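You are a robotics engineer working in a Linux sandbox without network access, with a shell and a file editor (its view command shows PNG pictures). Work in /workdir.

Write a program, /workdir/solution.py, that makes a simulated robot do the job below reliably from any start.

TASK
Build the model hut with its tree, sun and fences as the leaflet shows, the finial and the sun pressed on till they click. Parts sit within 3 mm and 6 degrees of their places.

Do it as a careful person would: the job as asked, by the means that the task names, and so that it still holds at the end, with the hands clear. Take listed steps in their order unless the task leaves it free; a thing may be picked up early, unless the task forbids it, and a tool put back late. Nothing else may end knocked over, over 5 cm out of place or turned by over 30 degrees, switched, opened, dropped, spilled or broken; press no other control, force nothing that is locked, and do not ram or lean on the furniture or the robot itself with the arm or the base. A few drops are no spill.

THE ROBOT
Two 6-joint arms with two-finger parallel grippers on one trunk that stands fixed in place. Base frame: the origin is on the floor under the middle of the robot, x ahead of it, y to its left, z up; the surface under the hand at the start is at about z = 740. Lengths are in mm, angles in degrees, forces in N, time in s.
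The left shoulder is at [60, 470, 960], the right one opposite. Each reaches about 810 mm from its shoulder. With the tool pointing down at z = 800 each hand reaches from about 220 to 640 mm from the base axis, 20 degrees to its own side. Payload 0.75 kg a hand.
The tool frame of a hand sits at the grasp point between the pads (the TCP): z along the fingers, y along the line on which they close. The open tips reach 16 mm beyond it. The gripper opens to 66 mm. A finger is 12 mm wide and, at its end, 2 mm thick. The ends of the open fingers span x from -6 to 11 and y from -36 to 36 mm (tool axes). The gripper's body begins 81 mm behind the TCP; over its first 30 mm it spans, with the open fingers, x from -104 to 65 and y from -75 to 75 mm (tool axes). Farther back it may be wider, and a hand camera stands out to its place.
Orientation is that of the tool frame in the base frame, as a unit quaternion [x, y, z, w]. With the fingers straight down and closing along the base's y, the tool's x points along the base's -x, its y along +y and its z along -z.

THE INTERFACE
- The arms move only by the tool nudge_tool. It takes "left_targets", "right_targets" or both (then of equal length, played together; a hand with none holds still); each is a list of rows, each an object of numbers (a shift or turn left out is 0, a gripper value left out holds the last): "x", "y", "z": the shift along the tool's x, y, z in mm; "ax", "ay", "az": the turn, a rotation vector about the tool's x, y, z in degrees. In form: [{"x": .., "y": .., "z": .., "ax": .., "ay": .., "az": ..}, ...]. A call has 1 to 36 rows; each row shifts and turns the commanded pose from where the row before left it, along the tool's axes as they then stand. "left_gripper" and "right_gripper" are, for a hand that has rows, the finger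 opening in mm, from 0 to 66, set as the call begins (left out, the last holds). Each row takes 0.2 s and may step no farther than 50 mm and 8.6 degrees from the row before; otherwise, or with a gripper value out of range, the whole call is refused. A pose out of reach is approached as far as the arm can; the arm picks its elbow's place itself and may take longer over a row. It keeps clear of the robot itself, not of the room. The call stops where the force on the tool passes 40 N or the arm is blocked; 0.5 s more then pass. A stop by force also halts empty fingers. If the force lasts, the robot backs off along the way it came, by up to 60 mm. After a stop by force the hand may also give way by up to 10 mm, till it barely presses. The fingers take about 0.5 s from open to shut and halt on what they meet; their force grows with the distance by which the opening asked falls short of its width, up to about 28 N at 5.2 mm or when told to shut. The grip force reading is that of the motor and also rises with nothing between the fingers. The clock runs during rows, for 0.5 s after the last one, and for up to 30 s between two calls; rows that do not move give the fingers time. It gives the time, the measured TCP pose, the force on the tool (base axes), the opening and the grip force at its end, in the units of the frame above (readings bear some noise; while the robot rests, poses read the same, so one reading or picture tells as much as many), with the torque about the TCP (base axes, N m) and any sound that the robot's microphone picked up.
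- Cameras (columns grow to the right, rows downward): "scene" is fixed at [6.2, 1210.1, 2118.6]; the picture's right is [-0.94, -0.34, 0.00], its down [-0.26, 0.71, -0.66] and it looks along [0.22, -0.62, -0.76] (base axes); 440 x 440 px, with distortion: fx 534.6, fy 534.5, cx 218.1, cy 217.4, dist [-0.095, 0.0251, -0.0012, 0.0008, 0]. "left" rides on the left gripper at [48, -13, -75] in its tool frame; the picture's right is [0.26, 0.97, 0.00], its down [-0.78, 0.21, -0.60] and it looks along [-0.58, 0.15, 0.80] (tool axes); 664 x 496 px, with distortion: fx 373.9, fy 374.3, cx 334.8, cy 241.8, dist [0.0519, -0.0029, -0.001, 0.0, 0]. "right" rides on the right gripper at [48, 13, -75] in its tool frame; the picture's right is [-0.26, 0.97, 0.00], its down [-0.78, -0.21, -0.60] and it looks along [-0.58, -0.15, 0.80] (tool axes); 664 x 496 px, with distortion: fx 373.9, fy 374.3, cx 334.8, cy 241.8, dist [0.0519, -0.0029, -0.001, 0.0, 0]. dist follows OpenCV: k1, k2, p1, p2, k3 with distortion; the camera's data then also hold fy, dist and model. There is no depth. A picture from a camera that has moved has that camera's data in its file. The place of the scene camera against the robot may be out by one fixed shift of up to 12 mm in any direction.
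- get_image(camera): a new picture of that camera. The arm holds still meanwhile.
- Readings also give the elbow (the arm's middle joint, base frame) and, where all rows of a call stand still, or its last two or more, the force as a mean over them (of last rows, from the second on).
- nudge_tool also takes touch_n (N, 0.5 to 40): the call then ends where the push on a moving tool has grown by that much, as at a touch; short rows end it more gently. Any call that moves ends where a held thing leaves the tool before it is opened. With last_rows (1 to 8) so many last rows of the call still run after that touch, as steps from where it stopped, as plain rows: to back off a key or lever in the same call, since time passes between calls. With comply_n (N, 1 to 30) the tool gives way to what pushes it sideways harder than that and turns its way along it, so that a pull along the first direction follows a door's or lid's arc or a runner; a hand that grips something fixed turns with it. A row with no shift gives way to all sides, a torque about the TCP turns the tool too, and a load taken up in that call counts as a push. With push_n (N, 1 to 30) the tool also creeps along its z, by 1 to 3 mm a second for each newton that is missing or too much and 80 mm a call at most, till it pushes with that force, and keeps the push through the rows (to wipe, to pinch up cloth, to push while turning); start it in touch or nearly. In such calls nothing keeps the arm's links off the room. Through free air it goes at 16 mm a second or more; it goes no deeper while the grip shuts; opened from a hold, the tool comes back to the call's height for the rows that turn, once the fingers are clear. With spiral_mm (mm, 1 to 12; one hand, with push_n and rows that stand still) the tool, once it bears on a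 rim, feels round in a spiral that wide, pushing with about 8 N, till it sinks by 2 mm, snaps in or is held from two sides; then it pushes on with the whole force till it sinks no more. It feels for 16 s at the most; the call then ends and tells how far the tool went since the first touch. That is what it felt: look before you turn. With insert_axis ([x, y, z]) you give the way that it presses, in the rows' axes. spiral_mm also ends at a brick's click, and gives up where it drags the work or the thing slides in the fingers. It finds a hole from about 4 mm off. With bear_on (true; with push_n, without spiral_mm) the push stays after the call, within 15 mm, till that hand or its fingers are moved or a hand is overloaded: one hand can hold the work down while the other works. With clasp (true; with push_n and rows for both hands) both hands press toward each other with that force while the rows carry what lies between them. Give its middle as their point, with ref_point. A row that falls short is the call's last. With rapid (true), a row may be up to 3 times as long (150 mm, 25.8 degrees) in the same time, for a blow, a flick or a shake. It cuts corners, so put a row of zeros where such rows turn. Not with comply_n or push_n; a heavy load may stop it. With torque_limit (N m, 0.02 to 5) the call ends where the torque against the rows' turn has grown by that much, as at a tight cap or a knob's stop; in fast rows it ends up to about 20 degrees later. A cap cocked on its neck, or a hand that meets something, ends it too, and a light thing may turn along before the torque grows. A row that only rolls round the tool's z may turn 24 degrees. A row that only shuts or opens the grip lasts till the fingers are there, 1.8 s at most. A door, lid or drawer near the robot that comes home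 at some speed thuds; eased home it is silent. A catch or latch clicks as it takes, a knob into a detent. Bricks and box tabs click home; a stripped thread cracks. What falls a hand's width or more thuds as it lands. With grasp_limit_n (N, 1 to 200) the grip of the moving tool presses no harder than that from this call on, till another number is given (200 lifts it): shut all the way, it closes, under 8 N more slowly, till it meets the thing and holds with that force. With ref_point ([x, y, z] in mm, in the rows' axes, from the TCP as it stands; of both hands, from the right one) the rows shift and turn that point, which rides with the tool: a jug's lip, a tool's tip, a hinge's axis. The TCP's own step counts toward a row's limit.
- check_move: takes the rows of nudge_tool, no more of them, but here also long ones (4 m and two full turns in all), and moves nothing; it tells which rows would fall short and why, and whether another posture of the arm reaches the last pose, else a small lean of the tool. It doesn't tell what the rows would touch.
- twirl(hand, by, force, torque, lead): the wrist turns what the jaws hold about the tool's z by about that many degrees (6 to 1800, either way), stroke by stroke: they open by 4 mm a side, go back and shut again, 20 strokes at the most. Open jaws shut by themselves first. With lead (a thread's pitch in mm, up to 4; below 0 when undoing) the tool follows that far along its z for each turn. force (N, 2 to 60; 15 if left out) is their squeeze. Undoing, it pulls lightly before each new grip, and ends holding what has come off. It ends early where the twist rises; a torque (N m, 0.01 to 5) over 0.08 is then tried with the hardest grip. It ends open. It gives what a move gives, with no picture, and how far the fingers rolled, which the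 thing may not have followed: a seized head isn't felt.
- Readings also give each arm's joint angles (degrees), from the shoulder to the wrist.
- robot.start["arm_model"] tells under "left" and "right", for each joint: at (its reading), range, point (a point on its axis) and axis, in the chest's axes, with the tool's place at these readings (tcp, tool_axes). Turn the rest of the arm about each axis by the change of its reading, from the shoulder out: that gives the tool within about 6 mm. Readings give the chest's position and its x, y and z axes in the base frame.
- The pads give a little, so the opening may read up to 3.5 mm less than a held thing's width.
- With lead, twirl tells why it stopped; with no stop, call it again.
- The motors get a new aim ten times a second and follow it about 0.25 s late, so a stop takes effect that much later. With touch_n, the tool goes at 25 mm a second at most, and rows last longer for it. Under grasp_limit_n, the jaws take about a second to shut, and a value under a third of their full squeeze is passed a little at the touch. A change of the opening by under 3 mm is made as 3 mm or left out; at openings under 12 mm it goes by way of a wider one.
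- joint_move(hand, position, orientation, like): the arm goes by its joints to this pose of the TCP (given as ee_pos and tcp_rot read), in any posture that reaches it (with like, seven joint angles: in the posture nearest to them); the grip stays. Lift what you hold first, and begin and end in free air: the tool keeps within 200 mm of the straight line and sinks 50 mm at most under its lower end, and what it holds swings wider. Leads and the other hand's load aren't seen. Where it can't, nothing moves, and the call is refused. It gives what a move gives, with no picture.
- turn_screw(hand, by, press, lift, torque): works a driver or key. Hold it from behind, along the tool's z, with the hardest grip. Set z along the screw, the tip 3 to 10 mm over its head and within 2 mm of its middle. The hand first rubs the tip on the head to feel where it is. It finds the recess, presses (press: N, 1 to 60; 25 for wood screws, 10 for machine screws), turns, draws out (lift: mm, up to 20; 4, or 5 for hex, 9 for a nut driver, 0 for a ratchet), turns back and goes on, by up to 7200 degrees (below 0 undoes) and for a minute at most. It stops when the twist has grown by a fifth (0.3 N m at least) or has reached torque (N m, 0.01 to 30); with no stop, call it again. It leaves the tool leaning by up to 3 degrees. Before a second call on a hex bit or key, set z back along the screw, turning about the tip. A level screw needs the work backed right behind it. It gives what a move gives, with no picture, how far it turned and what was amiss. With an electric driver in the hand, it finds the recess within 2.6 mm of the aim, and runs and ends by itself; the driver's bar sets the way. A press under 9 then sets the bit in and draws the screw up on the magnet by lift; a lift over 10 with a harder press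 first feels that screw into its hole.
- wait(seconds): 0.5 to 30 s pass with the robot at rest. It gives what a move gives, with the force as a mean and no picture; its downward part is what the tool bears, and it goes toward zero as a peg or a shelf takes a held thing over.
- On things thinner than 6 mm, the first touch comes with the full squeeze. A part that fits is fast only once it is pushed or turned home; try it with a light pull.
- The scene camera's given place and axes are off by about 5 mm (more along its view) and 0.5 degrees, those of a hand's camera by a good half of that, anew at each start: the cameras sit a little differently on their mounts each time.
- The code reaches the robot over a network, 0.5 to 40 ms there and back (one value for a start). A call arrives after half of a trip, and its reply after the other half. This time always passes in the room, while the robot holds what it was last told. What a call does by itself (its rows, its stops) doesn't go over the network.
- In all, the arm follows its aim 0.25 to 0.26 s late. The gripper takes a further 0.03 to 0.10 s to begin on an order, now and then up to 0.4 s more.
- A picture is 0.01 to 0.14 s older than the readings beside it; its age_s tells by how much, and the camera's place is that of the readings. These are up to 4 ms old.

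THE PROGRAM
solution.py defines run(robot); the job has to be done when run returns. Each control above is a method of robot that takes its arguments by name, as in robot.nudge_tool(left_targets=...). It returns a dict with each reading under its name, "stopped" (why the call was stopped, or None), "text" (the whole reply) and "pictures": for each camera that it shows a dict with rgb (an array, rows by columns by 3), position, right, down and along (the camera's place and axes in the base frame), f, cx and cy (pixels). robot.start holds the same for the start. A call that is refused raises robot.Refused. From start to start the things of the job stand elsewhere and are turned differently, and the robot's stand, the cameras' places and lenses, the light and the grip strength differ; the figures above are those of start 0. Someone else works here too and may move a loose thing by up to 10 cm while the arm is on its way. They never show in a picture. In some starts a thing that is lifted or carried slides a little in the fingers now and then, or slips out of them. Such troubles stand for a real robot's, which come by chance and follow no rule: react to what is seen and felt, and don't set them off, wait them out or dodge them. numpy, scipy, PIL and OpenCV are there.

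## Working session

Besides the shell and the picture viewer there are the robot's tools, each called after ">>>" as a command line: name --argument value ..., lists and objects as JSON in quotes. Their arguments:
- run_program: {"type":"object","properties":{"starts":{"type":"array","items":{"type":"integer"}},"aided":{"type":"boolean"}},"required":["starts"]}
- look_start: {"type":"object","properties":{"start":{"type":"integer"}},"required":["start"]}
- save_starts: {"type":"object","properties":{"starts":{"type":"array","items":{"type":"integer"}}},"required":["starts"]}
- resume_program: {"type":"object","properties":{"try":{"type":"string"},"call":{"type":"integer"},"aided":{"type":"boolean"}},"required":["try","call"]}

Start 0 reads:
t: 0.0
left_ee_pos: [399.6, 351.2, 1043.6]
left_tcp_rot: [0.0, 1.0, 0.002, -0.004]
left_force: [-0.2, 0.0, -1.0]
left_torque: [-0.03, -0.01, 0.0]
left_finger_gap: 65.9
left_grasp_force: 0.0
left_joint angles: [19.3, 0.5, 0.0, 92.6, 0.0, 87.5, 19.2]
left_elbow: [119.1, 449.1, 1259.1]
right_ee_pos: [285.5, -51.9, 1064.3]
right_tcp_rot: [-0.001, 1.0, -0.005, -0.003]
right_force: [0.3, -0.2, -0.9]
right_torque: [0.08, 0.0, 0.01]
right_finger_gap: 65.9
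right_grasp_force: 0.0
right_joint angles: [61.7, 25.6, 0.0, 52.9, 0.0, 102.2, 61.5]
right_elbow: [146.9, -308.9, 1205.0]
chest position: [-0.0, -0.0, 959.8]
chest axes: [[1.0, 0.0, 0.0], [0.0, 1.0, 0.0], [0.0, 0.0, 1.0]]
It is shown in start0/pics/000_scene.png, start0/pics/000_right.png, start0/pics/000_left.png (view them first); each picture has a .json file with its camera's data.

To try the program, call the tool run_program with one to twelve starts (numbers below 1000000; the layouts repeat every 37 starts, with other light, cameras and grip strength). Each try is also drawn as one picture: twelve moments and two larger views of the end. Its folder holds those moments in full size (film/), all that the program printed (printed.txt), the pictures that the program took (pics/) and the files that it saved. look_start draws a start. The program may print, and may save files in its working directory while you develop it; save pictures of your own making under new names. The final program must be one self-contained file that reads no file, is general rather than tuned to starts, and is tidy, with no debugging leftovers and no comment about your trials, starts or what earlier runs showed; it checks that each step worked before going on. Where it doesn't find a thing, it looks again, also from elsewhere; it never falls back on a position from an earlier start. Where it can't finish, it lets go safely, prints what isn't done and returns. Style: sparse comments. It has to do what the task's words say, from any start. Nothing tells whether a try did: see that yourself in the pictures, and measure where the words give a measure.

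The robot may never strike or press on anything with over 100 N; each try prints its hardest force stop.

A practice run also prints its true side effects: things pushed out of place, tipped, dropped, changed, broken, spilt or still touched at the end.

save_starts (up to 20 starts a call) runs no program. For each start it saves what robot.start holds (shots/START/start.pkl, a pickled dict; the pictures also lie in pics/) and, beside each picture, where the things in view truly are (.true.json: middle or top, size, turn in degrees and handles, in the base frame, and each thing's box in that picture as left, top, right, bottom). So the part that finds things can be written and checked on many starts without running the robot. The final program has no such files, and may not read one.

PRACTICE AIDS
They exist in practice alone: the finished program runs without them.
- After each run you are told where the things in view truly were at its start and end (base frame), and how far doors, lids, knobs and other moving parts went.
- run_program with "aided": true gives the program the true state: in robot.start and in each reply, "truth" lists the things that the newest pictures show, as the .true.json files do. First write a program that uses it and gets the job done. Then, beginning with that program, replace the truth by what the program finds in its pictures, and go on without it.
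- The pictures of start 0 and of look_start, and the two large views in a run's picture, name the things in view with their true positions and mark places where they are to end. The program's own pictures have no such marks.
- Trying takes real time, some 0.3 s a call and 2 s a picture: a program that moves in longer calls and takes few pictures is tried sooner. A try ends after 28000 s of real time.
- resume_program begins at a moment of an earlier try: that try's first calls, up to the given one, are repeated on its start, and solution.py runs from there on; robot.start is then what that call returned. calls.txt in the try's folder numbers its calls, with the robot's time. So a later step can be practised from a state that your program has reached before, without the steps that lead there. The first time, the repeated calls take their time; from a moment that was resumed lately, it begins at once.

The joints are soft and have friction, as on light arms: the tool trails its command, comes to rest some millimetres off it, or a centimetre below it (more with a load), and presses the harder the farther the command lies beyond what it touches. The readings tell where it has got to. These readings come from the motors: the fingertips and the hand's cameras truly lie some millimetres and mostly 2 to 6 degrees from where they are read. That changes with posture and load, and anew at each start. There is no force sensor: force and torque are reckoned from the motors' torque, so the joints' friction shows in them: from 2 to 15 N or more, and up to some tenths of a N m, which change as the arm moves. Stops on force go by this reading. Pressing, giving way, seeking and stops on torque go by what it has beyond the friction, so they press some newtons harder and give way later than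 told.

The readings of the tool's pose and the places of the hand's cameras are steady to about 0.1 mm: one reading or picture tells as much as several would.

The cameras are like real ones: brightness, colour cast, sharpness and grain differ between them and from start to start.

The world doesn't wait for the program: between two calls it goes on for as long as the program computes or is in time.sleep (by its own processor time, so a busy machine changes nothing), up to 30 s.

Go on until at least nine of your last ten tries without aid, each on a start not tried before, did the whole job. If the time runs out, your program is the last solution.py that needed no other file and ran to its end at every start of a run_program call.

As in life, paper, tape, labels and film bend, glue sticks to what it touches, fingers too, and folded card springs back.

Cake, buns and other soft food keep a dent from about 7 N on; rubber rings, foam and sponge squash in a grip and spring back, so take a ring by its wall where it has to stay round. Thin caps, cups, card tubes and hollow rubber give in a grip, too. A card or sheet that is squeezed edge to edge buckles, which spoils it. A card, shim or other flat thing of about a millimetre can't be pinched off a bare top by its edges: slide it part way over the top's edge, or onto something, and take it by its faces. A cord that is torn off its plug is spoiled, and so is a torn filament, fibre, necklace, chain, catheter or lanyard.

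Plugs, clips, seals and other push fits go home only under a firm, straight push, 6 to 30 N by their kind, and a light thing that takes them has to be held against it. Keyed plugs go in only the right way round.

```bash
cd /workdir && ls -laR . | head -50 && for f in start0/pics/*.json; do echo $f; cat $f; echo; done; nproc; free -g; python3 -c "import cv2, scipy, numpy; print(cv2.__version__, scipy.__version__, numpy.__version__)"; pip list 2>/dev/null
```

```text
.:
total 16
drwxr-xr-x  4 agent agent 4096 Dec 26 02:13 .
drwxr-xr-x 22 root  root  4096 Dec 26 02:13 ..
drwxr-xr-x  2 agent agent 4096 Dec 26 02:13 pics
drwxr-xr-x  3 agent agent 4096 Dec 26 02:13 start0

./pics:
total 8
drwxr-xr-x 2 agent agent 4096 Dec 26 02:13 .
drwxr-xr-x 4 agent agent 4096 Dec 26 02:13 ..

./start0:
total 12
drwxr-xr-x 3 agent agent 4096 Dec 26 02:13 .
drwxr-xr-x 4 agent agent 4096 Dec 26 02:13 ..
drwxr-xr-x 2 agent agent 4096 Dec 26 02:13 pics

./start0/pics:
total 1168
drwxr-xr-x 2 agent agent   4096 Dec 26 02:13 .
drwxr-xr-x 3 agent agent   4096 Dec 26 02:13 ..
-rw-r--r-- 1 agent agent    268 Jan  1  1970 000_left.json
-rw-r--r-- 1 agent agent 465864 Jan  1  1970 000_left.png
-rw-r--r-- 1 agent agent    271 Jan  1  1970 000_right.json
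-rw-r--r-- 1 agent agent 365407 Jan  1  1970 000_right.png
-rw-r--r-- 1 agent agent    274 Jan  1  1970 000_scene.json
-rw-r--r-- 1 agent agent 339203 Jan  1  1970 000_scene.png
start0/pics/000_left.json
{"position": [351.9, 338.7, 1118.1], "right": [-0.2556, 0.9667, 0.0047], "down": [0.7809, 0.2036, 0.5905], "along": [0.57, 0.1546, -0.807], "f": 373.9, "cx": 334.8, "cy": 241.8, "fy": 374.3, "dist": [0.0519, -0.0029, -0.001, 0.0, 0], "model": "radial", "age_s": 0.048}
start0/pics/000_right.json
{"position": [237.7, -38.5, 1138.5], "right": [0.2545, 0.967, -0.0127], "down": [0.7787, -0.1971, 0.5958], "along": [0.5736, -0.1615, -0.8031], "f": 373.9, "cx": 334.8, "cy": 241.8, "fy": 374.3, "dist": [0.0519, -0.0029, -0.001, 0.0, 0], "model": "radial", "age_s": 0.02}
start0/pics/000_scene.json
{"position": [6.2, 1210.1, 2118.6], "right": [-0.9405, -0.3397, 0.0], "down": [-0.2565, 0.7102, -0.6556], "along": [0.2227, -0.6166, -0.7551], "f": 534.6, "cx": 218.1, "cy": 217.4, "fy": 534.5, "dist": [-0.095, 0.0251, -0.0012, 0.0008, 0], "model": "radial", "age_s": 0.063}
2
               total        used        free      shared  buff/cache   available
Mem:               3           0           3           0           0           3
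Swap:              0           0           0
4.12.0 1.16.1 2.3.5
```

View /workdir/start0/pics/000_scene.png

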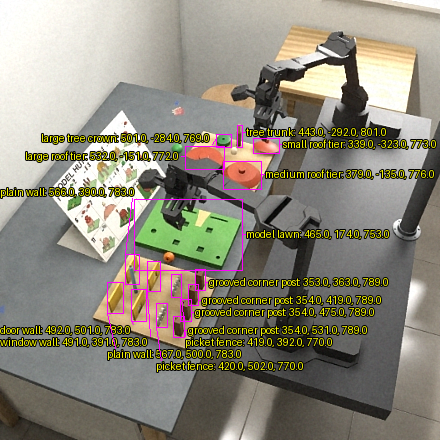

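View /workdir/start0/pics/000_right.png

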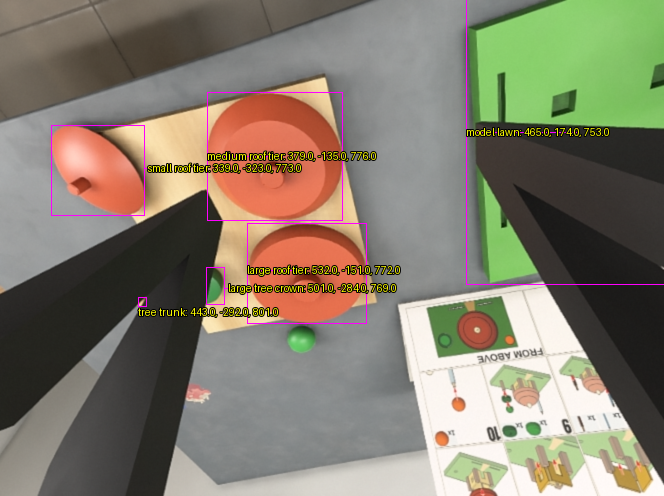

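View /workdir/start0/pics/000_left.png

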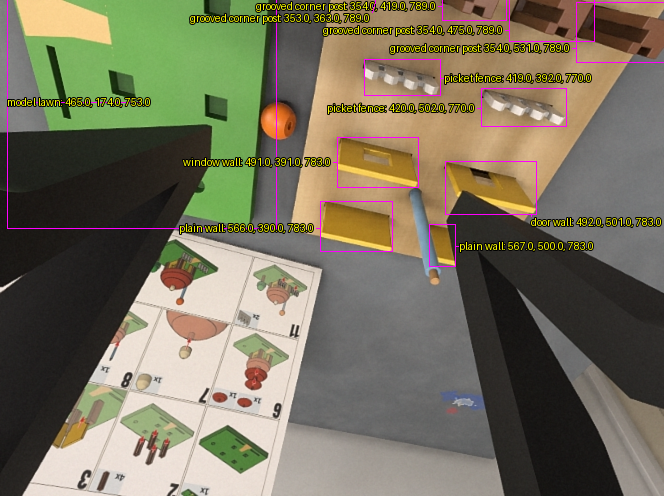

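>>> save_starts --starts '[0,1,2,3,4,5,6,7,8,9,10,11,12,13,14,15,16,17,18,19]'

```text
shots/0: start.pkl, pics/000_scene.true.json, pics/000_right.true.json, pics/000_left.true.json
shots/1: start.pkl, pics/000_scene.true.json, pics/000_right.true.json, pics/000_left.true.json
shots/2: start.pkl, pics/000_scene.true.json, pics/000_right.true.json, pics/000_left.true.json
shots/3: start.pkl, pics/000_scene.true.json, pics/000_right.true.json, pics/000_left.true.json
shots/4: start.pkl, pics/000_scene.true.json, pics/000_right.true.json, pics/000_left.true.json
shots/5: start.pkl, pics/000_scene.true.json, pics/000_right.true.json, pics/000_left.true.json
shots/6: start.pkl, pics/000_scene.true.json, pics/000_right.true.json, pics/000_left.true.json
shots/7: start.pkl, pics/000_scene.true.json, pics/000_right.true.json, pics/000_left.true.json
shots/8: start.pkl, pics/000_scene.true.json, pics/000_right.true.json, pics/000_left.true.json
shots/9: start.pkl, pics/000_scene.true.json, pics/000_right.true.json, pics/000_left.true.json
shots/10: start.pkl, pics/000_scene.true.json, pics/000_right.true.json, pics/000_left.true.json
shots/11: start.pkl, pics/000_scene.true.json, pics/000_right.true.json, pics/000_left.true.json
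shots/12: start.pkl, pics/000_scene.true.json, pics/000_right.true.json, pics/000_left.true.json
shots/13: start.pkl, pics/000_scene.true.json, pics/000_right.true.json, pics/000_left.true.json
shots/14: start.pkl, pics/000_scene.true.json, pics/000_right.true.json, pics/000_left.true.json
shots/15: start.pkl, pics/000_scene.true.json, pics/000_right.true.json, pics/000_left.true.json
shots/16: start.pkl, pics/000_scene.true.json, pics/000_right.true.json, pics/000_left.true.json
shots/17: start.pkl, pics/000_scene.true.json, pics/000_right.true.json, pics/000_left.true.json
shots/18: start.pkl, pics/000_scene.true.json, pics/000_right.true.json, pics/000_left.true.json
shots/19: start.pkl, pics/000_scene.true.json, pics/000_right.true.json, pics/000_left.true.json
```

>>> look_start --start 1

```text
t: 0.0
left_ee_pos: [344.6, 81.0, 980.2]
left_tcp_rot: [0.0, 1.0, 0.006, -0.004]
left_force: [-0.7, -0.1, -0.2]
left_torque: [0.06, 0.02, -0.04]
left_finger_gap: 66.0
left_grasp_force: 0.0
left_joint angles: [53.8, 26.2, 0.0, 68.2, 0.0, 86.5, 53.7]
left_elbow: [170.1, 320.0, 1203.0]
right_ee_pos: [317.9, -155.8, 1035.4]
right_tcp_rot: [-0.001, 1.0, -0.004, -0.003]
right_force: [-0.1, 0.4, -0.6]
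right_torque: [-0.02, -0.02, 0.02]
right_finger_gap: 66.0
right_grasp_force: 0.1
right_joint angles: [50.6, 9.6, 0.0, 82.4, 0.0, 88.6, 50.5]
right_elbow: [128.9, -385.8, 1246.1]
chest position: [-0.2, -0.0, 960.0]
chest axes: [[1.0, 0.0, 0.0], [0.0, 1.0, 0.0], [0.0, 0.0, 1.0]]
pictures: runs/002_start1/pics/000_scene.png, runs/002_start1/pics/000_right.png, runs/002_start1/pics/000_left.png
```

```bash
cd /workdir && ls shots/0 shots/0/pics; for f in shots/0/pics/*.true.json; do echo $f; cat $f; echo; done; python3 -c "
import pickle
d=pickle.load(open('shots/0/start.pkl','rb'))
for k,v in d.items():
    if k=='pictures':
        for c,p in v.items():
            print(c,{a:(b if a!='rgb' else b.shape) for a,b in p.items()})
    else: print(k,v)
"
```

```text
shots/0:
pics
start.pkl

shots/0/pics:
000_left.json
000_left.png
000_left.true.json
000_right.json
000_right.png
000_right.true.json
000_scene.json
000_scene.png
000_scene.true.json
shots/0/pics/000_left.true.json
{"time_s": 0.0, "things": [{"name": "model lawn", "centre": [465.0, 174.0, 753.0], "size": [300.0, 200.0, 26.0], "yaw": 0.0, "tilt": 0, "foot_top_z": [740.0, 766.0], "box": [7, -22, 276, 228]}, {"name": "grooved corner post", "centre": [354.0, 531.0, 789.0], "size": [20.0, 20.0, 82.0], "yaw": -90.0, "tilt": 0, "foot_top_z": [748.0, 830.0], "box": [576, 2, 681, 62]}, {"name": "grooved corner post", "centre": [354.0, 475.0, 789.0], "size": [20.0, 20.0, 82.0], "yaw": -90.0, "tilt": 0, "foot_top_z": [748.0, 830.0], "box": [509, -14, 594, 41]}, {"name": "grooved corner post", "centre": [354.0, 419.0, 789.0], "size": [20.0, 20.0, 82.0], "yaw": -90.0, "tilt": 0, "foot_top_z": [748.0, 830.0], "box": [442, -16, 506, 20]}, {"name": "grooved corner post", "centre": [353.0, 363.0, 789.0], "size": [20.0, 20.0, 82.0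], "yaw": -90.0, "tilt": 0, "foot_top_z": [748.0, 830.0], "box": [376, -14, 410, -2]}, {"name": "door wall", "centre": [492.0, 501.0, 783.0], "size": [73.0, 6.0, 69.0], "yaw": -90.0, "tilt": 0, "foot_top_z": [748.0, 817.0], "box": [445, 161, 536, 214]}, {"name": "window wall", "centre": [491.0, 391.0, 783.0], "size": [73.0, 6.0, 69.0], "yaw": -90.0, "tilt": 0, "foot_top_z": [748.0, 817.0], "box": [337, 137, 418, 187]}, {"name": "plain wall", "centre": [567.0, 500.0, 783.0], "size": [73.0, 6.0, 69.0], "yaw": -90.0, "tilt": 0, "foot_top_z": [748.0, 817.0], "box": [429, 224, 455, 266]}, {"name": "plain wall", "centre": [566.0, 390.0, 783.0], "size": [73.0, 6.0, 69.0], "yaw": -90.0, "tilt": 0, "foot_top_z": [748.0, 817.0], "box": [320, 201, 392, 251]}, {"name": "picket fence", "centre": [420.0, 502.0, 770.0], "size": [62.0, 6.0, 45.0], "yaw": -90.0, "tilt": 0, "foot_top_z": [748.0, 793.0], "box": [481, 88, 566, 126]}, {"name": "picket fence", "centre": [419.0, 392.0, 770.0], "size": [62.0, 6.0, 45.0], "yaw": -90.0, "tilt": 0, "foot_top_z": [748.0, 793.0], "box": [364, 59, 440, 95]}, {"name": "large roof tier", "centre": [532.0, -151.0, 772.0], "size": [152.0, 152.0, 45.0], "yaw": -93.0, "tilt": 0, "foot_top_z": [750.0, 795.0]}, {"name": "medium roof tier", "centre": [379.0, -135.0, 776.0], "size": [141.0, 141.0, 37.0], "yaw": -93.0, "tilt": 0, "foot_top_z": [758.0, 795.0]}, {"name": "small roof tier", "centre": [339.0, -323.0, 773.0], "size": [103.0, 103.0, 35.0], "yaw": -145.0, "tilt": 18, "foot_top_z": [733.0, 812.0]}, {"name": "tree trunk", "centre": [443.0, -292.0, 801.0], "size": [18.0, 18.0, 111.0], "yaw": -93.0, "tilt": 0, "foot_top_z": [746.0, 857.0]}, {"name": "large tree crown", "centre": [501.0, -284.0, 769.0], "size": [56.0, 56.0, 22.0], "yaw": -93.0, "tilt": 0,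 "foot_top_z": [758.0, 780.0]}]}
shots/0/pics/000_right.true.json
{"time_s": 0.0, "things": [{"name": "model lawn", "centre": [465.0, 174.0, 753.0], "size": [300.0, 200.0, 26.0], "yaw": 0.0, "tilt": 0, "foot_top_z": [740.0, 766.0], "box": [466, -24, 688, 284]}, {"name": "grooved corner post", "centre": [354.0, 531.0, 789.0], "size": [20.0, 20.0, 82.0], "yaw": -90.0, "tilt": 0, "foot_top_z": [748.0, 830.0]}, {"name": "grooved corner post", "centre": [354.0, 475.0, 789.0], "size": [20.0, 20.0, 82.0], "yaw": -90.0, "tilt": 0, "foot_top_z": [748.0, 830.0]}, {"name": "grooved corner post", "centre": [354.0, 419.0, 789.0], "size": [20.0, 20.0, 82.0], "yaw": -90.0, "tilt": 0, "foot_top_z": [748.0, 830.0]}, {"name": "grooved corner post", "centre": [353.0, 363.0, 789.0], "size": [20.0, 20.0, 82.0], "yaw": -90.0, "tilt": 0, "foot_top_z": [748.0, 830.0]}, {"name": "door wall", "centre": [492.0, 501.0, 783.0], "size": [73.0, 6.0, 69.0], "yaw": -90.0, "tilt": 0, "foot_top_z": [748.0, 817.0]}, {"name": "window wall", "centre": [491.0, 391.0, 783.0], "size": [73.0, 6.0, 69.0], "yaw": -90.0, "tilt": 0, "foot_top_z": [748.0, 817.0]}, {"name": "plain wall", "centre": [567.0, 500.0, 783.0], "size": [73.0, 6.0, 69.0], "yaw": -90.0, "tilt": 0, "foot_top_z": [748.0, 817.0]}, {"name": "plain wall", "centre": [566.0, 390.0, 783.0], "size": [73.0, 6.0, 69.0], "yaw": -90.0, "tilt": 0, "foot_top_z": [748.0, 817.0]}, {"name": "picket fence", "centre": [420.0, 502.0, 770.0], "size": [62.0, 6.0, 45.0], "yaw": -90.0, "tilt": 0, "foot_top_z": [748.0, 793.0]}, {"name": "picket fence", "centre": [419.0, 392.0, 770.0], "size": [62.0, 6.0, 45.0], "yaw": -90.0, "tilt": 0, "foot_top_z": [748.0, 793.0]}, {"name": "large roof tier", "centre": [532.0, -151.0, 772.0], "size": [152.0, 152.0, 45.0], "yaw": -93.0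, "tilt": 0, "foot_top_z": [750.0, 795.0], "box": [247, 223, 366, 323]}, {"name": "medium roof tier", "centre": [379.0, -135.0, 776.0], "size": [141.0, 141.0, 37.0], "yaw": -93.0, "tilt": 0, "foot_top_z": [758.0, 795.0], "box": [207, 92, 342, 220]}, {"name": "small roof tier", "centre": [339.0, -323.0, 773.0], "size": [103.0, 103.0, 35.0], "yaw": -145.0, "tilt": 18, "foot_top_z": [733.0, 812.0], "box": [51, 125, 144, 215]}, {"name": "tree trunk", "centre": [443.0, -292.0, 801.0], "size": [18.0, 18.0, 111.0], "yaw": -93.0, "tilt": 0, "foot_top_z": [746.0, 857.0], "box": [138, 297, 146, 306]}, {"name": "large tree crown", "centre": [501.0, -284.0, 769.0], "size": [56.0, 56.0, 22.0], "yaw": -93.0, "tilt": 0, "foot_top_z": [758.0, 780.0], "box": [206, 267, 224, 304]}]}
shots/0/pics/000_scene.true.json
{"time_s": 0.0, "things": [{"name": "model lawn", "centre": [465.0, 174.0, 753.0], "size": [300.0, 200.0, 26.0], "yaw": 0.0, "tilt": 0, "foot_top_z": [740.0, 766.0], "box": [134, 199, 242, 270]}, {"name": "grooved corner post", "centre": [354.0, 531.0, 789.0], "size": [20.0, 20.0, 82.0], "yaw": -90.0, "tilt": 0, "foot_top_z": [748.0, 830.0], "box": [173, 316, 184, 337]}, {"name": "grooved corner post", "centre": [354.0, 475.0, 789.0], "size": [20.0, 20.0, 82.0], "yaw": -90.0, "tilt": 0, "foot_top_z": [748.0, 830.0], "box": [180, 299, 191, 321]}, {"name": "grooved corner post", "centre": [354.0, 419.0, 789.0], "size": [20.0, 20.0, 82.0], "yaw": -90.0, "tilt": 0, "foot_top_z": [748.0, 830.0], "box": [188, 284, 198, 305]}, {"name": "grooved corner post", "centre": [353.0, 363.0, 789.0], "size": [20.0, 20.0, 82.0], "yaw": -90.0, "tilt": 0, "foot_top_z": [748.0, 830.0], "box": [195, 269, 205, 290]}, {"name": "door wall", "centre": [492.0, 501.0, 783.0], "size": [73.0, 6.0, 69.0], "yaw":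 -90.0, "tilt": 0, "foot_top_z": [748.0, 817.0], "box": [131, 289, 146, 321]}, {"name": "window wall", "centre": [491.0, 391.0, 783.0], "size": [73.0, 6.0, 69.0], "yaw": -90.0, "tilt": 0, "foot_top_z": [748.0, 817.0], "box": [147, 261, 160, 291]}, {"name": "plain wall", "centre": [567.0, 500.0, 783.0], "size": [73.0, 6.0, 69.0], "yaw": -90.0, "tilt": 0, "foot_top_z": [748.0, 817.0], "box": [107, 282, 123, 313]}, {"name": "plain wall", "centre": [566.0, 390.0, 783.0], "size": [73.0, 6.0, 69.0], "yaw": -90.0, "tilt": 0, "foot_top_z": [748.0, 817.0], "box": [125, 254, 139, 284]}, {"name": "picket fence", "centre": [420.0, 502.0, 770.0], "size": [62.0, 6.0, 45.0], "yaw": -90.0, "tilt": 0, "foot_top_z": [748.0, 793.0], "box": [156, 303, 167, 327]}, {"name": "picket fence", "centre": [419.0, 392.0, 770.0], "size": [62.0, 6.0, 45.0], "yaw": -90.0, "tilt": 0, "foot_top_z": [748.0, 793.0], "box": [171, 274, 181, 297]}, {"name": "large roof tier", "centre": [532.0, -151.0, 772.0], "size": [152.0, 152.0, 45.0], "yaw": -93.0, "tilt": 0, "foot_top_z": [750.0, 795.0], "box": [185, 146, 224, 169]}, {"name": "medium roof tier", "centre": [379.0, -135.0, 776.0], "size": [141.0, 141.0, 37.0], "yaw": -93.0, "tilt": 0, "foot_top_z": [758.0, 795.0], "box": [223, 161, 261, 189]}, {"name": "small roof tier", "centre": [339.0, -323.0, 773.0], "size": [103.0, 103.0, 35.0], "yaw": -145.0, "tilt": 18, "foot_top_z": [733.0, 812.0], "box": [253, 138, 279, 153]}, {"name": "tree trunk", "centre": [443.0, -292.0, 801.0], "size": [18.0, 18.0, 111.0], "yaw": -93.0, "tilt": 0, "foot_top_z": [746.0, 857.0], "box": [237, 125, 242, 147]}, {"name": "large tree crown", "centre": [501.0, -284.0, 769.0], "size": [56.0, 56.0, 22.0], "yaw": -93.0, "tilt": 0, "foot_top_z": [758.0, 780.0], "box": [216, 134, 231, 147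]}]}
stopped None
text t: 0.0
left_ee_pos: [399.6, 351.2, 1043.6]
left_tcp_rot: [0.0, 1.0, 0.002, -0.004]
left_force: [-0.2, 0.0, -1.0]
left_torque: [-0.03, -0.01, 0.0]
left_finger_gap: 65.9
left_grasp_force: 0.0
left_joint angles: [19.3, 0.5, 0.0, 92.6, 0.0, 87.5, 19.2]
left_elbow: [119.1, 449.1, 1259.1]
right_ee_pos: [285.5, -51.9, 1064.3]
right_tcp_rot: [-0.001, 1.0, -0.005, -0.003]
right_force: [0.3, -0.2, -0.9]
right_torque: [0.08, 0.0, 0.01]
right_finger_gap: 65.9
right_grasp_force: 0.0
right_joint angles: [61.7, 25.6, 0.0, 52.9, 0.0, 102.2, 61.5]
right_elbow: [146.9, -308.9, 1205.0]
chest position: [-0.0, -0.0, 959.8]
chest axes: [[1.0, 0.0, 0.0], [0.0, 1.0, 0.0], [0.0, 0.0, 1.0]]
t 0.0
left_ee_pos [399.6, 351.2, 1043.6]
left_tcp_rot [0.0, 1.0, 0.002, -0.004]
left_force [-0.2, 0.0, -1.0]
left_torque [-0.03, -0.01, 0.0]
left_finger_gap 65.9
left_grasp_force 0.0
left_joint angles [19.3, 0.5, 0.0, 92.6, 0.0, 87.5, 19.2]
left_elbow [119.1, 449.1, 1259.1]
right_ee_pos [285.5, -51.9, 1064.3]
right_tcp_rot [-0.001, 1.0, -0.005, -0.003]
right_force [0.3, -0.2, -0.9]
right_torque [0.08, 0.0, 0.01]
right_finger_gap 65.9
right_grasp_force 0.0
right_joint angles [61.7, 25.6, 0.0, 52.9, 0.0, 102.2, 61.5]
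right_elbow [146.9, -308.9, 1205.0]
chest position [-0.0, -0.0, 959.8]
chest axes [[1.0, 0.0, 0.0], [0.0, 1.0, 0.0], [0.0, 0.0, 1.0]]
scene {'position': array([   6.2, 1210.1, 2118.6]), 'right': array([-0.9405, -0.3397,  0.    ]), 'down': array([-0.2565,  0.7102, -0.6556]), 'along': array([ 0.2227, -0.6166, -0.7551]), 'f': 534.6, 'cx': 218.1, 'cy': 217.4, 'fy': 534.5, 'dist': array([-0.095 ,  0.0251, -0.0012,  0.0008,  0.    ]), 'model': 'radial', 'age_s': 0.063, 'rgb': (440, 440, 3)}
right {'position': array([ 237.7,  -38.5, 1138.5]), 'right': array([ 0.2545,  0.967 , -0.0127]), 'down': array([ 0.7787, -0.1971,  0.5958]), 'along': array([ 0.5736, -0.1615, -0.8031]), 'f': 373.9, 'cx': 334.8, 'cy': 241.8, 'fy': 374.3, 'dist': array([ 0.0519, -0.0029, -0.001 ,  0.    ,  0.    ]), 'model': 'radial', 'age_s': 0.02, 'rgb': (496, 664, 3)}
left {'position': array([ 351.9,  338.7, 1118.1]), 'right': array([-0.2556,  0.9667,  0.0047]), 'down': array([0.7809, 0.2036, 0.5905]), 'along': array([ 0.57  ,  0.1546, -0.807 ]), 'f': 373.9, 'cx': 334.8, 'cy': 241.8, 'fy': 374.3, 'dist': array([ 0.0519, -0.0029, -0.001 ,  0.    ,  0.    ]), 'model': 'radial', 'age_s': 0.048, 'rgb': (496, 664, 3)}
arm_model {'left': {'at': [19.29, 0.54, 0.0, 92.57, 0.02, 87.5, 19.23], 'range': [[-175.0, 175.0], [-104.0, 70.0], [0.0, 0.0], [2.0, 178.0], [-175.0, 175.0], [-105.0, 126.0], [-175.0, 175.0]], 'point': [[60.0, 470.0, -48.0], [60.0, 470.0, 0.0], [60.0, 470.0, 0.0], [118.8, 449.4, 299.4], [307.3, 383.4, 288.6], [401.6, 350.5, 283.2], [400.5, 350.8, 178.5]], 'axis': [[0.0, 0.0, -1.0], [0.3303, 0.9439, 0.0], [0.0, 0.0, 0.0], [0.3303, 0.9439, 0.0], [-0.9425, 0.3298, 0.0541], [0.3303, 0.9439, -0.0004], [0.01, -0.0031, 0.9999]], 'slides': [False, False, False, False, False, False, False], 'tcp': [399.7,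 351.1, 83.5], 'tool_axes': [[-1.0, 0.0002, 0.0092], [0.0003, 1.0, 0.0031], [-0.0092, 0.0031, -1.0]]}, 'right': {'at': [61.66, 25.62, 0.0, 52.93, 0.0, 102.18, 61.53], 'range': [[-175.0, 175.0], [-104.0, 70.0], [0.0, 0.0], [2.0, 178.0], [-175.0, 175.0], [-105.0, 126.0], [-175.0, 175.0]], 'point': [[60.0, -470.0, -48.1], [60.0, -470.0, 0.0], [60.0, -470.0, 0.0], [147.1, -308.6, 244.7], [240.1, -136.0, 284.4], [286.7, -49.8, 304.3], [286.0, -51.0, 199.5]], 'axis': [[0.0, 0.0, 1.0], [-0.8801, 0.4748, 0.0], [0.0, 0.0, 0.0], [-0.8801, 0.4748, 0.0], [0.4653, 0.8626, 0.1984], [-0.8801, 0.4748, 0.0], [-0.0061, -0.0113, -0.9999]], 'slides': [False, False, False, False, False, False, False], 'tcp': [285.5, -52.0, 104.5], 'tool_axes': [[-1.0, -0.0014, 0.0053], [-0.0015, 0.9999, -0.0113], [-0.0053, -0.0113, -0.9999]]}}
```

View /workdir/runs/002_start1/pics/000_scene.png

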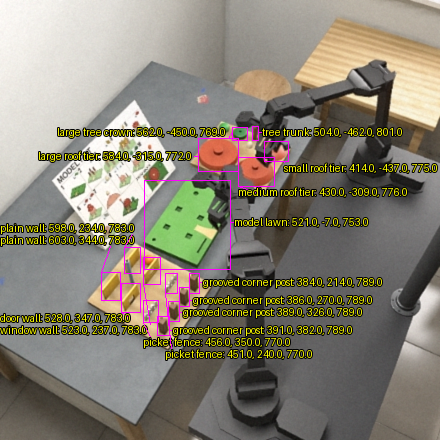

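View /workdir/runs/002_start1/pics/000_left.png

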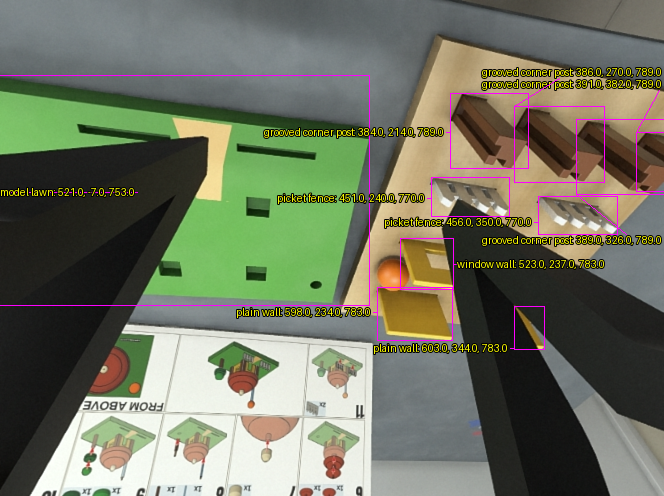

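View /workdir/runs/002_start1/pics/000_right.png

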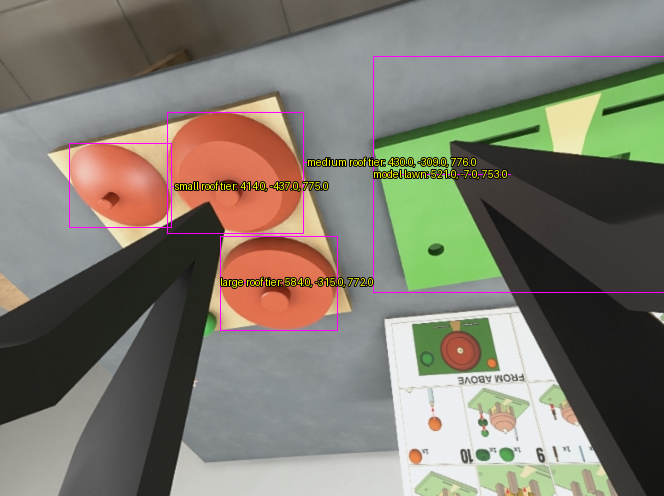

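>>> save_starts --starts '[20,21,22,23,24,25,26,27,28,29,30,31,32,33,34,35,36]'

```text
shots/20: start.pkl, pics/000_scene.true.json, pics/000_right.true.json, pics/000_left.true.json
shots/21: start.pkl, pics/000_scene.true.json, pics/000_right.true.json, pics/000_left.true.json
shots/22: start.pkl, pics/000_scene.true.json, pics/000_right.true.json, pics/000_left.true.json
shots/23: start.pkl, pics/000_scene.true.json, pics/000_right.true.json, pics/000_left.true.json
shots/24: start.pkl, pics/000_scene.true.json, pics/000_right.true.json, pics/000_left.true.json
shots/25: start.pkl, pics/000_scene.true.json, pics/000_right.true.json, pics/000_left.true.json
shots/26: start.pkl, pics/000_scene.true.json, pics/000_right.true.json, pics/000_left.true.json
shots/27: start.pkl, pics/000_scene.true.json, pics/000_right.true.json, pics/000_left.true.json
shots/28: start.pkl, pics/000_scene.true.json, pics/000_right.true.json, pics/000_left.true.json
shots/29: start.pkl, pics/000_scene.true.json, pics/000_right.true.json, pics/000_left.true.json
shots/30: start.pkl, pics/000_scene.true.json, pics/000_right.true.json, pics/000_left.true.json
shots/31: start.pkl, pics/000_scene.true.json, pics/000_right.true.json, pics/000_left.true.json
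shots/32: start.pkl, pics/000_scene.true.json, pics/000_right.true.json, pics/000_left.true.json
shots/33: start.pkl, pics/000_scene.true.json, pics/000_right.true.json, pics/000_left.true.json
shots/34: start.pkl, pics/000_scene.true.json, pics/000_right.true.json, pics/000_left.true.json
shots/35: start.pkl, pics/000_scene.true.json, pics/000_right.true.json, pics/000_left.true.json
shots/36: start.pkl, pics/000_scene.true.json, pics/000_right.true.json, pics/000_left.true.json
```

```bash
cd /workdir && python3 -c "
import json,pickle,numpy as np
for s in range(37):
    t=json.load(open(f'shots/{s}/pics/000_scene.true.json'))['things']
    d=pickle.load(open(f'shots/{s}/start.pkl','rb'))
    print(s, len(t), d['left_ee_pos'], d['right_ee_pos'], d['pictures']['scene']['position'], d['pictures']['scene']['rgb'].shape,d['pictures']['left']['rgb'].shape, d['pictures']['left']['f'])
    seen=set()
    o=[]
    for x in t:
        if x['name'] in seen: continue
        seen.add(x['name'])
        if 'wall' in x['name'] or 'fence' in x['name']: continue
        o.append('%s %s y%d t%d'%(x['name'].replace('roof tier','').replace('grooved corner','').replace('model ',''),[int(v) for v in x['centre']],x['yaw'],x['tilt']))
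    print('    ',' | '.join(o))
"
```

```text
0 16 [399.6, 351.2, 1043.6] [285.5, -51.9, 1064.3] [   6.2 1210.1 2118.6] (440, 440, 3) (496, 664, 3) 373.9
     lawn [465, 174, 753] y0 t0 |  post [354, 531, 789] y-90 t0 | large  [532, -151, 772] y-93 t0 | medium  [379, -135, 776] y-93 t0 | small  [339, -323, 773] y-145 t18 | tree trunk [443, -292, 801] y-93 t0 | large tree crown [501, -284, 769] y-93 t0
1 16 [344.6, 81.0, 980.2] [317.9, -155.8, 1035.4] [ -71.1  898.9 2233.1] (440, 440, 3) (496, 664, 3) 373.9
     lawn [521, -7, 753] y-88 t0 |  post [391, 382, 789] y-92 t0 | large  [584, -315, 772] y-89 t0 | medium  [430, -309, 776] y-89 t0 | small  [414, -437, 775] y-89 t0 | tree trunk [504, -462, 801] y-89 t0 | large tree crown [562, -450, 769] y-89 t0
2 16 [334.9, 114.6, 1017.2] [273.3, -96.9, 1071.3] [ 193.1  162.8 1843.5] (440, 440, 3) (496, 664, 3) 373.9
     lawn [458, 32, 753] y35 t0 |  post [349, 445, 789] y-89 t0 | large  [535, -274, 772] y-92 t0 | medium  [381, -261, 776] y-92 t0 | small  [345, -415, 775] y15 t0 | tree trunk [449, -417, 801] y-92 t0 | large tree crown [507, -407, 769] y-92 t0
3 16 [379.0, 236.9, 986.3] [285.1, -54.4, 1085.0] [  79.6  769.2 1424. ] (440, 440, 3) (496, 664, 3) 373.9
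     lawn [461, 76, 753] y-1 t0 |  post [342, 470, 789] y-91 t0 | large  [545, -192, 772] y-87 t0 | medium  [391, -192, 776] y-87 t0 | small  [377, -383, 773] y122 t18 | tree trunk [470, -342, 801] y-87 t0 | large tree crown [527, -327, 769] y-87 t0
4 16 [322.0, 147.6, 1022.7] [338.0, -105.9, 1002.9] [-282.3 -833.5 1672.4] (440, 440, 3) (496, 664, 3) 373.9
     lawn [514, 46, 753] y-89 t0 |  post [385, 435, 789] y-85 t0 | large  [584, -249, 772] y-90 t0 | medium  [430, -241, 776] y-90 t0 | small  [412, -369, 775] y-90 t0 | tree trunk [502, -395, 801] y-90 t0 | large tree crown [560, -383, 769] y-90 t0
5 16 [261.7, 126.2, 1075.6] [342.1, -90.9, 1008.9] [ 214.1  710.5 1632.9] (440, 440, 3) (496, 664, 3) 373.9
     lawn [538, 78, 753] y-91 t0 |  post [396, 510, 789] y-94 t0 | large  [582, -180, 772] y-88 t0 | medium  [428, -177, 776] y-88 t0 | small  [393, -336, 775] y89 t0 | tree trunk [505, -329, 801] y-88 t0 | large tree crown [562, -315, 769] y-88 t0
6 16 [416.1, 236.6, 997.2] [351.8, -36.7, 958.7] [-547.3 -996.2 1898.4] (440, 440, 3) (496, 664, 3) 373.9
     lawn [431, 132, 753] y96 t0 |  post [341, 535, 789] y-92 t0 | large  [534, -149, 772] y-90 t0 | medium  [380, -141, 776] y-90 t0 | small  [344, -309, 775] y88 t0 | tree trunk [452, -295, 801] y-90 t0 | large tree crown [529, -313, 769] y52 t0
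7 16 [316.7, 159.4, 1061.7] [321.6, -147.4, 1031.5] [  24.   868.  1418.9] (440, 440, 3) (496, 664, 3) 373.9
     lawn [521, 17, 753] y-93 t0 |  post [340, 450, 789] y-80 t0 | large  [538, -240, 772] y-89 t0 | medium  [384, -236, 776] y-89 t0 | small  [366, -426, 773] y168 t19 | tree trunk [459, -388, 801] y-89 t0 | large tree crown [517, -375, 769] y-89 t0
8 16 [277.6, 85.5, 1064.1] [322.9, -145.8, 1005.4] [ -68.7  822.1 1752.7] (440, 440, 3) (496, 664, 3) 373.9
     lawn [430, -12, 753] y80 t0 |  post [302, 379, 789] y-90 t0 | large  [484, -299, 772] y-90 t0 | medium  [330, -291, 776] y-90 t0 | small  [312, -419, 775] y-90 t0 | tree trunk [402, -445, 801] y-90 t0 | small tree crown [600, -341, 753] y-178 t0
9 16 [362.5, 209.1, 1019.8] [335.8, -112.9, 1018.5] [  94.   604.3 1713.7] (440, 440, 3) (496, 664, 3) 373.9
     lawn [457, 85, 753] y-86 t0 |  post [296, 489, 789] y-88 t0 | large  [495, -191, 772] y-94 t0 | medium  [342, -172, 776] y-94 t0 | small  [315, -299, 775] y-94 t0 | tree trunk [403, -331, 801] y-94 t0 | large tree crown [461, -323, 769] y-94 t0
10 16 [417.2, 282.5, 994.3] [336.4, -110.3, 998.8] [-685.3 1005.9 1930.2] (440, 440, 3) (496, 664, 3) 373.9
     lawn [490, 72, 753] y-89 t0 |  post [355, 503, 789] y-95 t0 | large  [537, -177, 772] y-91 t0 | medium  [383, -167, 776] y-91 t0 | small  [363, -295, 775] y-91 t0 | tree trunk [453, -322, 801] y-91 t0 | large tree crown [511, -311, 769] y-91 t0
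11 16 [448.7, 305.5, 993.2] [349.2, -56.2, 1000.8] [ 271.2  751.5 1644.3] (440, 440, 3) (496, 664, 3) 373.9
     lawn [455, 115, 753] y-8 t0 |  post [347, 496, 789] y-86 t0 | large  [545, -182, 772] y-98 t0 | medium  [394, -153, 776] y-98 t0 | small  [359, -278, 775] y-98 t0 | tree trunk [444, -316, 801] y-98 t0 | large tree crown [504, -311, 769] y-98 t0
12 16 [336.1, 111.1, 1025.2] [271.7, -102.4, 1079.5] [-373.3  882.7 2179. ] (440, 440, 3) (496, 664, 3) 373.9
     lawn [469, 1, 753] y-78 t0 |  post [331, 449, 789] y-86 t0 | large  [540, -288, 772] y-96 t0 | medium  [388, -263, 776] y-96 t0 | small  [334, -421, 775] y66 t0 | tree trunk [443, -424, 801] y-96 t0 | large tree crown [502, -419, 769] y-96 t0
13 16 [369.8, 195.3, 1013.3] [375.5, -183.6, 1016.1] [ 160.6 -590.5 1754.3] (440, 440, 3) (496, 664, 3) 373.9
     lawn [460, 46, 753] y-160 t0 |  post [349, 455, 789] y-95 t0 | large  [532, -278, 772] y-95 t0 | medium  [380, -255, 776] y-95 t0 | small  [350, -381, 775] y-95 t0 | tree trunk [437, -415, 801] y-95 t0 | large tree crown [496, -409, 769] y-95 t0
14 16 [383.3, 168.2, 985.5] [377.1, -180.3, 989.1] [  65.7  539.3 1678.5] (440, 440, 3) (496, 664, 3) 373.9
     lawn [441, -11, 753] y-3 t0 |  post [340, 400, 789] y-81 t0 | large  [537, -253, 772] y-89 t0 | medium  [383, -248, 776] y-89 t0 | small  [368, -377, 775] y-89 t0 | tree trunk [458, -401, 801] y-89 t0 | large tree crown [516, -388, 769] y-89 t0
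15 16 [372.0, 191.6, 999.3] [340.4, -96.6, 1015.2] [  89.5 -528.8 1640.4] (440, 440, 3) (496, 664, 3) 373.9
     lawn [528, 95, 753] y92 t0 |  post [332, 504, 789] y-89 t0 | large  [551, -169, 772] y-92 t0 | medium  [397, -155, 776] y-92 t0 | small  [375, -283, 775] y-92 t0 | tree trunk [464, -312, 801] y-92 t0 | large tree crown [522, -302, 769] y-92 t0 | small tree crown [589, -356, 762] y-163 t47
16 16 [277.5, 84.2, 1056.0] [333.2, -120.1, 993.7] [-303.7 -928.1 2238.6] (440, 440, 3) (496, 664, 3) 373.9
     lawn [463, -2, 753] y162 t0 |  post [340, 428, 789] y-87 t0 | large  [534, -249, 772] y-90 t0 | medium  [380, -241, 776] y-90 t0 | small  [356, -400, 775] y168 t0 | tree trunk [452, -395, 801] y-90 t0 | large tree crown [510, -383, 769] y-90 t0 | small tree crown [655, -405, 753] y20 t0
17 16 [357.4, 217.5, 1061.3] [330.4, -128.2, 1047.8] [-216.9  847.  1789. ] (440, 440, 3) (496, 664, 3) 373.9
     lawn [478, 56, 753] y-85 t0 |  post [334, 515, 789] y-85 t0 | large  [534, -199, 772] y-90 t0 | medium  [380, -191, 776] y-90 t0 | small  [362, -319, 775] y-90 t0 | tree trunk [452, -345, 801] y-90 t0 | large tree crown [512, -382, 763] y-52 t36
18 16 [368.3, 199.1, 1038.0] [345.7, -75.9, 989.7] [ 210.7 -487.7 1683.3] (440, 440, 3) (496, 664, 3) 373.9
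     lawn [448, 74, 753] y-167 t0 |  post [339, 477, 789] y-83 t0 | large  [530, -184, 772] y-97 t0 | medium  [378, -159, 776] y-97 t0 | small  [328, -326, 775] y-94 t0 | tree trunk [432, -320, 801] y-97 t0 | large tree crown [491, -315, 769] y-97 t0
19 16 [369.8, 196.4, 1038.3] [324.1, -143.3, 1027.6] [ 1.4000e+00 -8.1290e+02  1.8663e+03] (440, 440, 3) (496, 664, 3) 373.9
     lawn [465, -17, 753] y-6 t0 |  post [357, 470, 789] y-92 t0 | large  [534, -249, 772] y-90 t0 | medium  [380, -241, 776] y-90 t0 | small  [339, -433, 772] y-6 t18 | tree trunk [452, -395, 801] y-90 t0 | large tree crown [510, -383, 769] y-90 t0
20 16 [268.2, 111.1, 1080.1] [336.3, -109.1, 982.7] [  41.   757.2 1476.6] (440, 440, 3) (496, 664, 3) 373.9
     lawn [489, 28, 753] y-93 t0 |  post [347, 443, 789] y-88 t0 | large  [551, -263, 772] y-97 t0 | medium  [399, -236, 776] y-97 t0 | small  [330, -394, 775] y-93 t0 | tree trunk [452, -398, 801] y-97 t0 | large tree crown [511, -393, 769] y-97 t0
21 16 [366.7, 201.6, 1023.1] [277.6, -84.5, 1057.2] [ 140.7 -708.7 1388.8] (440, 440, 3) (496, 664, 3) 373.9
     lawn [458, 103, 753] y10 t0 |  post [344, 494, 789] y-91 t0 | large  [543, -136, 772] y-91 t0 | medium  [389, -126, 776] y-91 t0 | small  [347, -299, 775] y-162 t0 | tree trunk [459, -281, 801] y-91 t0 | large tree crown [517, -270, 769] y-91 t0
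22 16 [358.8, 292.0, 1009.7] [341.9, -92.6, 993.4] [-204.3  890.  1800.7] (440, 440, 3) (496, 664, 3) 373.9
     lawn [496, 139, 753] y-97 t0 |  post [352, 529, 789] y-90 t0 | large  [547, -136, 772] y-92 t0 | medium  [393, -123, 776] y-92 t0 | small  [376, -271, 775] y81 t0 | tree trunk [460, -279, 801] y-92 t0 | large tree crown [518, -269, 769] y-92 t0
23 16 [351.8, 226.6, 1070.3] [333.0, -119.2, 988.8] [-797.4 1308.2 2333.4] (440, 440, 3) (496, 664, 3) 373.9
     lawn [399, 65, 753] y-92 t0 |  post [312, 481, 789] y-97 t0 | large  [496, -185, 772] y-88 t0 | medium  [342, -183, 776] y-88 t0 | small  [323, -339, 775] y55 t0 | tree trunk [420, -334, 801] y-88 t0 | large tree crown [477, -320, 769] y-88 t0
24 16 [302.9, 183.7, 1078.7] [339.9, -98.2, 994.5] [ 193.5 -520.1 1699.8] (440, 440, 3) (496, 664, 3) 373.9
     lawn [509, 74, 753] y-148 t0 |  post [397, 508, 789] y-95 t0 | large  [594, -189, 772] y-90 t0 | medium  [440, -182, 776] y-90 t0 | small  [422, -310, 775] y-90 t0 | tree trunk [512, -335, 801] y-90 t0 | large tree crown [570, -323, 769] y-90 t0
25 16 [321.6, 147.9, 1055.6] [330.5, -126.9, 1007.8] [ -843.5 -1209.8  2323.9] (440, 440, 3) (496, 664, 3) 373.9
     lawn [450, 51, 753] y160 t0 |  post [351, 446, 789] y-93 t0 | large  [536, -248, 772] y-92 t0 | medium  [382, -235, 776] y-92 t0 | small  [326, -411, 775] y179 t0 | tree trunk [449, -391, 801] y-92 t0 | large tree crown [507, -381, 769] y-92 t0
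26 16 [421.3, 333.4, 996.9] [353.9, -6.9, 958.0] [  44.9 -834.2 1738.9] (440, 440, 3) (496, 664, 3) 373.9
     lawn [463, 160, 753] y-12 t0 |  post [331, 616, 789] y-88 t0 | large  [536, -76, 772] y-91 t0 | medium  [383, -66, 776] y-91 t0 | small  [363, -194, 775] y-91 t0 | tree trunk [453, -221, 801] y-91 t0 | large tree crown [511, -209, 769] y-91 t0
27 16 [345.8, 235.6, 1060.9] [348.5, -60.9, 959.3] [  56.5  803.  1468.5] (440, 440, 3) (496, 664, 3) 373.9
     lawn [451, 94, 753] y6 t0 |  post [345, 529, 789] y-94 t0 | large  [542, -158, 772] y-92 t0 | medium  [388, -145, 776] y-92 t0 | small  [366, -272, 775] y-92 t0 | tree trunk [455, -301, 801] y-92 t0 | large tree crown [516, -317, 769] y85 t0
28 16 [412.5, 390.5, 1052.9] [285.2, -51.8, 1078.0] [-381.3 1861.8 2037.5] (440, 440, 3) (496, 664, 3) 373.9
     lawn [521, 129, 753] y-91 t0 |  post [350, 579, 789] y-89 t0 | large  [534, -130, 772] y-93 t0 | medium  [381, -115, 776] y-93 t0 | small  [357, -242, 775] y-93 t0 | tree trunk [446, -272, 801] y-93 t0 | large tree crown [509, -275, 769] y-8 t0
29 16 [344.6, 238.3, 1040.8] [277.6, -84.7, 1047.3] [  83.2 -763.4 1873.1] (440, 440, 3) (496, 664, 3) 373.9
     lawn [459, 95, 753] y-163 t0 |  post [364, 546, 789] y-97 t0 | large  [530, -154, 772] y-88 t0 | medium  [376, -151, 776] y-88 t0 | small  [363, -280, 775] y-88 t0 | tree trunk [454, -302, 801] y-88 t0 | large tree crown [511, -288, 769] y-88 t0
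30 16 [347.7, 303.2, 1014.1] [348.9, -60.3, 1001.1] [-172.4 -778.  1797.9] (440, 440, 3) (496, 664, 3) 373.9
     lawn [449, 128, 753] y78 t0 |  post [290, 550, 789] y-89 t0 | large  [492, -157, 772] y-91 t0 | medium  [338, -146, 776] y-91 t0 | small  [318, -273, 775] y-91 t0 | tree trunk [407, -301, 801] y-91 t0 | large tree crown [465, -290, 769] y-91 t0
31 16 [308.6, 174.4, 1060.0] [280.5, -73.6, 1051.2] [  61.9  792.3 1430.4] (440, 440, 3) (496, 664, 3) 373.9
     lawn [452, 33, 753] y-173 t0 |  post [347, 461, 789] y-92 t0 | large  [538, -188, 772] y-89 t0 | medium  [384, -183, 776] y-89 t0 | small  [369, -311, 775] y-89 t0 | tree trunk [459, -335, 801] y-89 t0 | large tree crown [517, -322, 769] y-89 t0
32 16 [343.4, 86.3, 1032.6] [264.8, -117.3, 1081.7] [  26.1 -755.9 1382.3] (440, 440, 3) (496, 664, 3) 373.9
     lawn [438, -41, 753] y-83 t0 |  post [335, 358, 789] y-83 t0 | large  [534, -299, 772] y-90 t0 | medium  [380, -291, 776] y-90 t0 | small  [362, -419, 775] y-90 t0 | tree trunk [452, -445, 801] y-90 t0 | large tree crown [510, -433, 769] y-90 t0
33 16 [387.9, 155.1, 959.2] [277.6, -82.9, 1077.7] [ 115.2  979.  1890.6] (440, 440, 3) (496, 664, 3) 373.9
     lawn [473, 4, 753] y-92 t0 |  post [338, 445, 789] y-85 t0 | large  [534, -249, 772] y-90 t0 | medium  [380, -241, 776] y-90 t0 | small  [362, -369, 775] y-90 t0 | tree trunk [452, -395, 801] y-90 t0 | large tree crown [520, -413, 769] y157 t0
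34 16 [424.6, 382.0, 988.2] [288.1, -34.9, 1045.9] [-185.1  659.  1581.6] (440, 440, 3) (496, 664, 3) 373.9
     lawn [479, 136, 753] y-92 t0 |  post [295, 577, 789] y-91 t0 | large  [488, -123, 772] y-89 t0 | medium  [333, -117, 776] y-89 t0 | small  [320, -309, 772] y174 t18 | tree trunk [408, -270, 801] y-89 t0 | large tree crown [466, -257, 769] y-89 t0
35 16 [348.3, 232.6, 1045.6] [352.3, -25.9, 957.1] [ -79.9  877.2 1417.4] (440, 440, 3) (496, 664, 3) 373.9
     lawn [519, 162, 753] y-94 t0 |  post [344, 589, 789] y-87 t0 | large  [537, -111, 772] y-95 t0 | medium  [384, -90, 776] y-95 t0 | small  [352, -237, 775] y-101 t0 | tree trunk [444, -250, 801] y-95 t0 | large tree crown [503, -242, 769] y-95 t0
36 16 [285.9, 49.1, 1042.9] [349.8, -228.3, 1036.6] [ 252.4  486.7 1649.8] (440, 440, 3) (496, 664, 3) 373.9
     lawn [451, -69, 753] y-83 t0 |  post [330, 356, 789] y-90 t0 | large  [535, -335, 772] y-90 t0 | medium  [381, -328, 776] y-90 t0 | small  [362, -515, 774] y-108 t20 | tree trunk [453, -482, 801] y-90 t0 | large tree crown [511, -469, 769] y-90 t0
```

```bash
cd /workdir && mkdir -p v && python3 -c "
import pickle,numpy as np,cv2
ims=[]
for s in range(37):
    d=pickle.load(open(f'shots/{s}/start.pkl','rb'))
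    im=d['pictures']['scene']['rgb'][:,:,::-1].copy()
    cv2.putText(im,str(s),(5,20),0,0.7,(0,0,255),2)
    ims.append(im)
for k in range(3):
    g=ims[k*12:(k+1)*12]
    cv2.imwrite(f'v/scene{k}.png',np.vstack([np.hstack(g[i*4:i*4+4]) for i in range(3)]))
"
```

```text
(no output)
```

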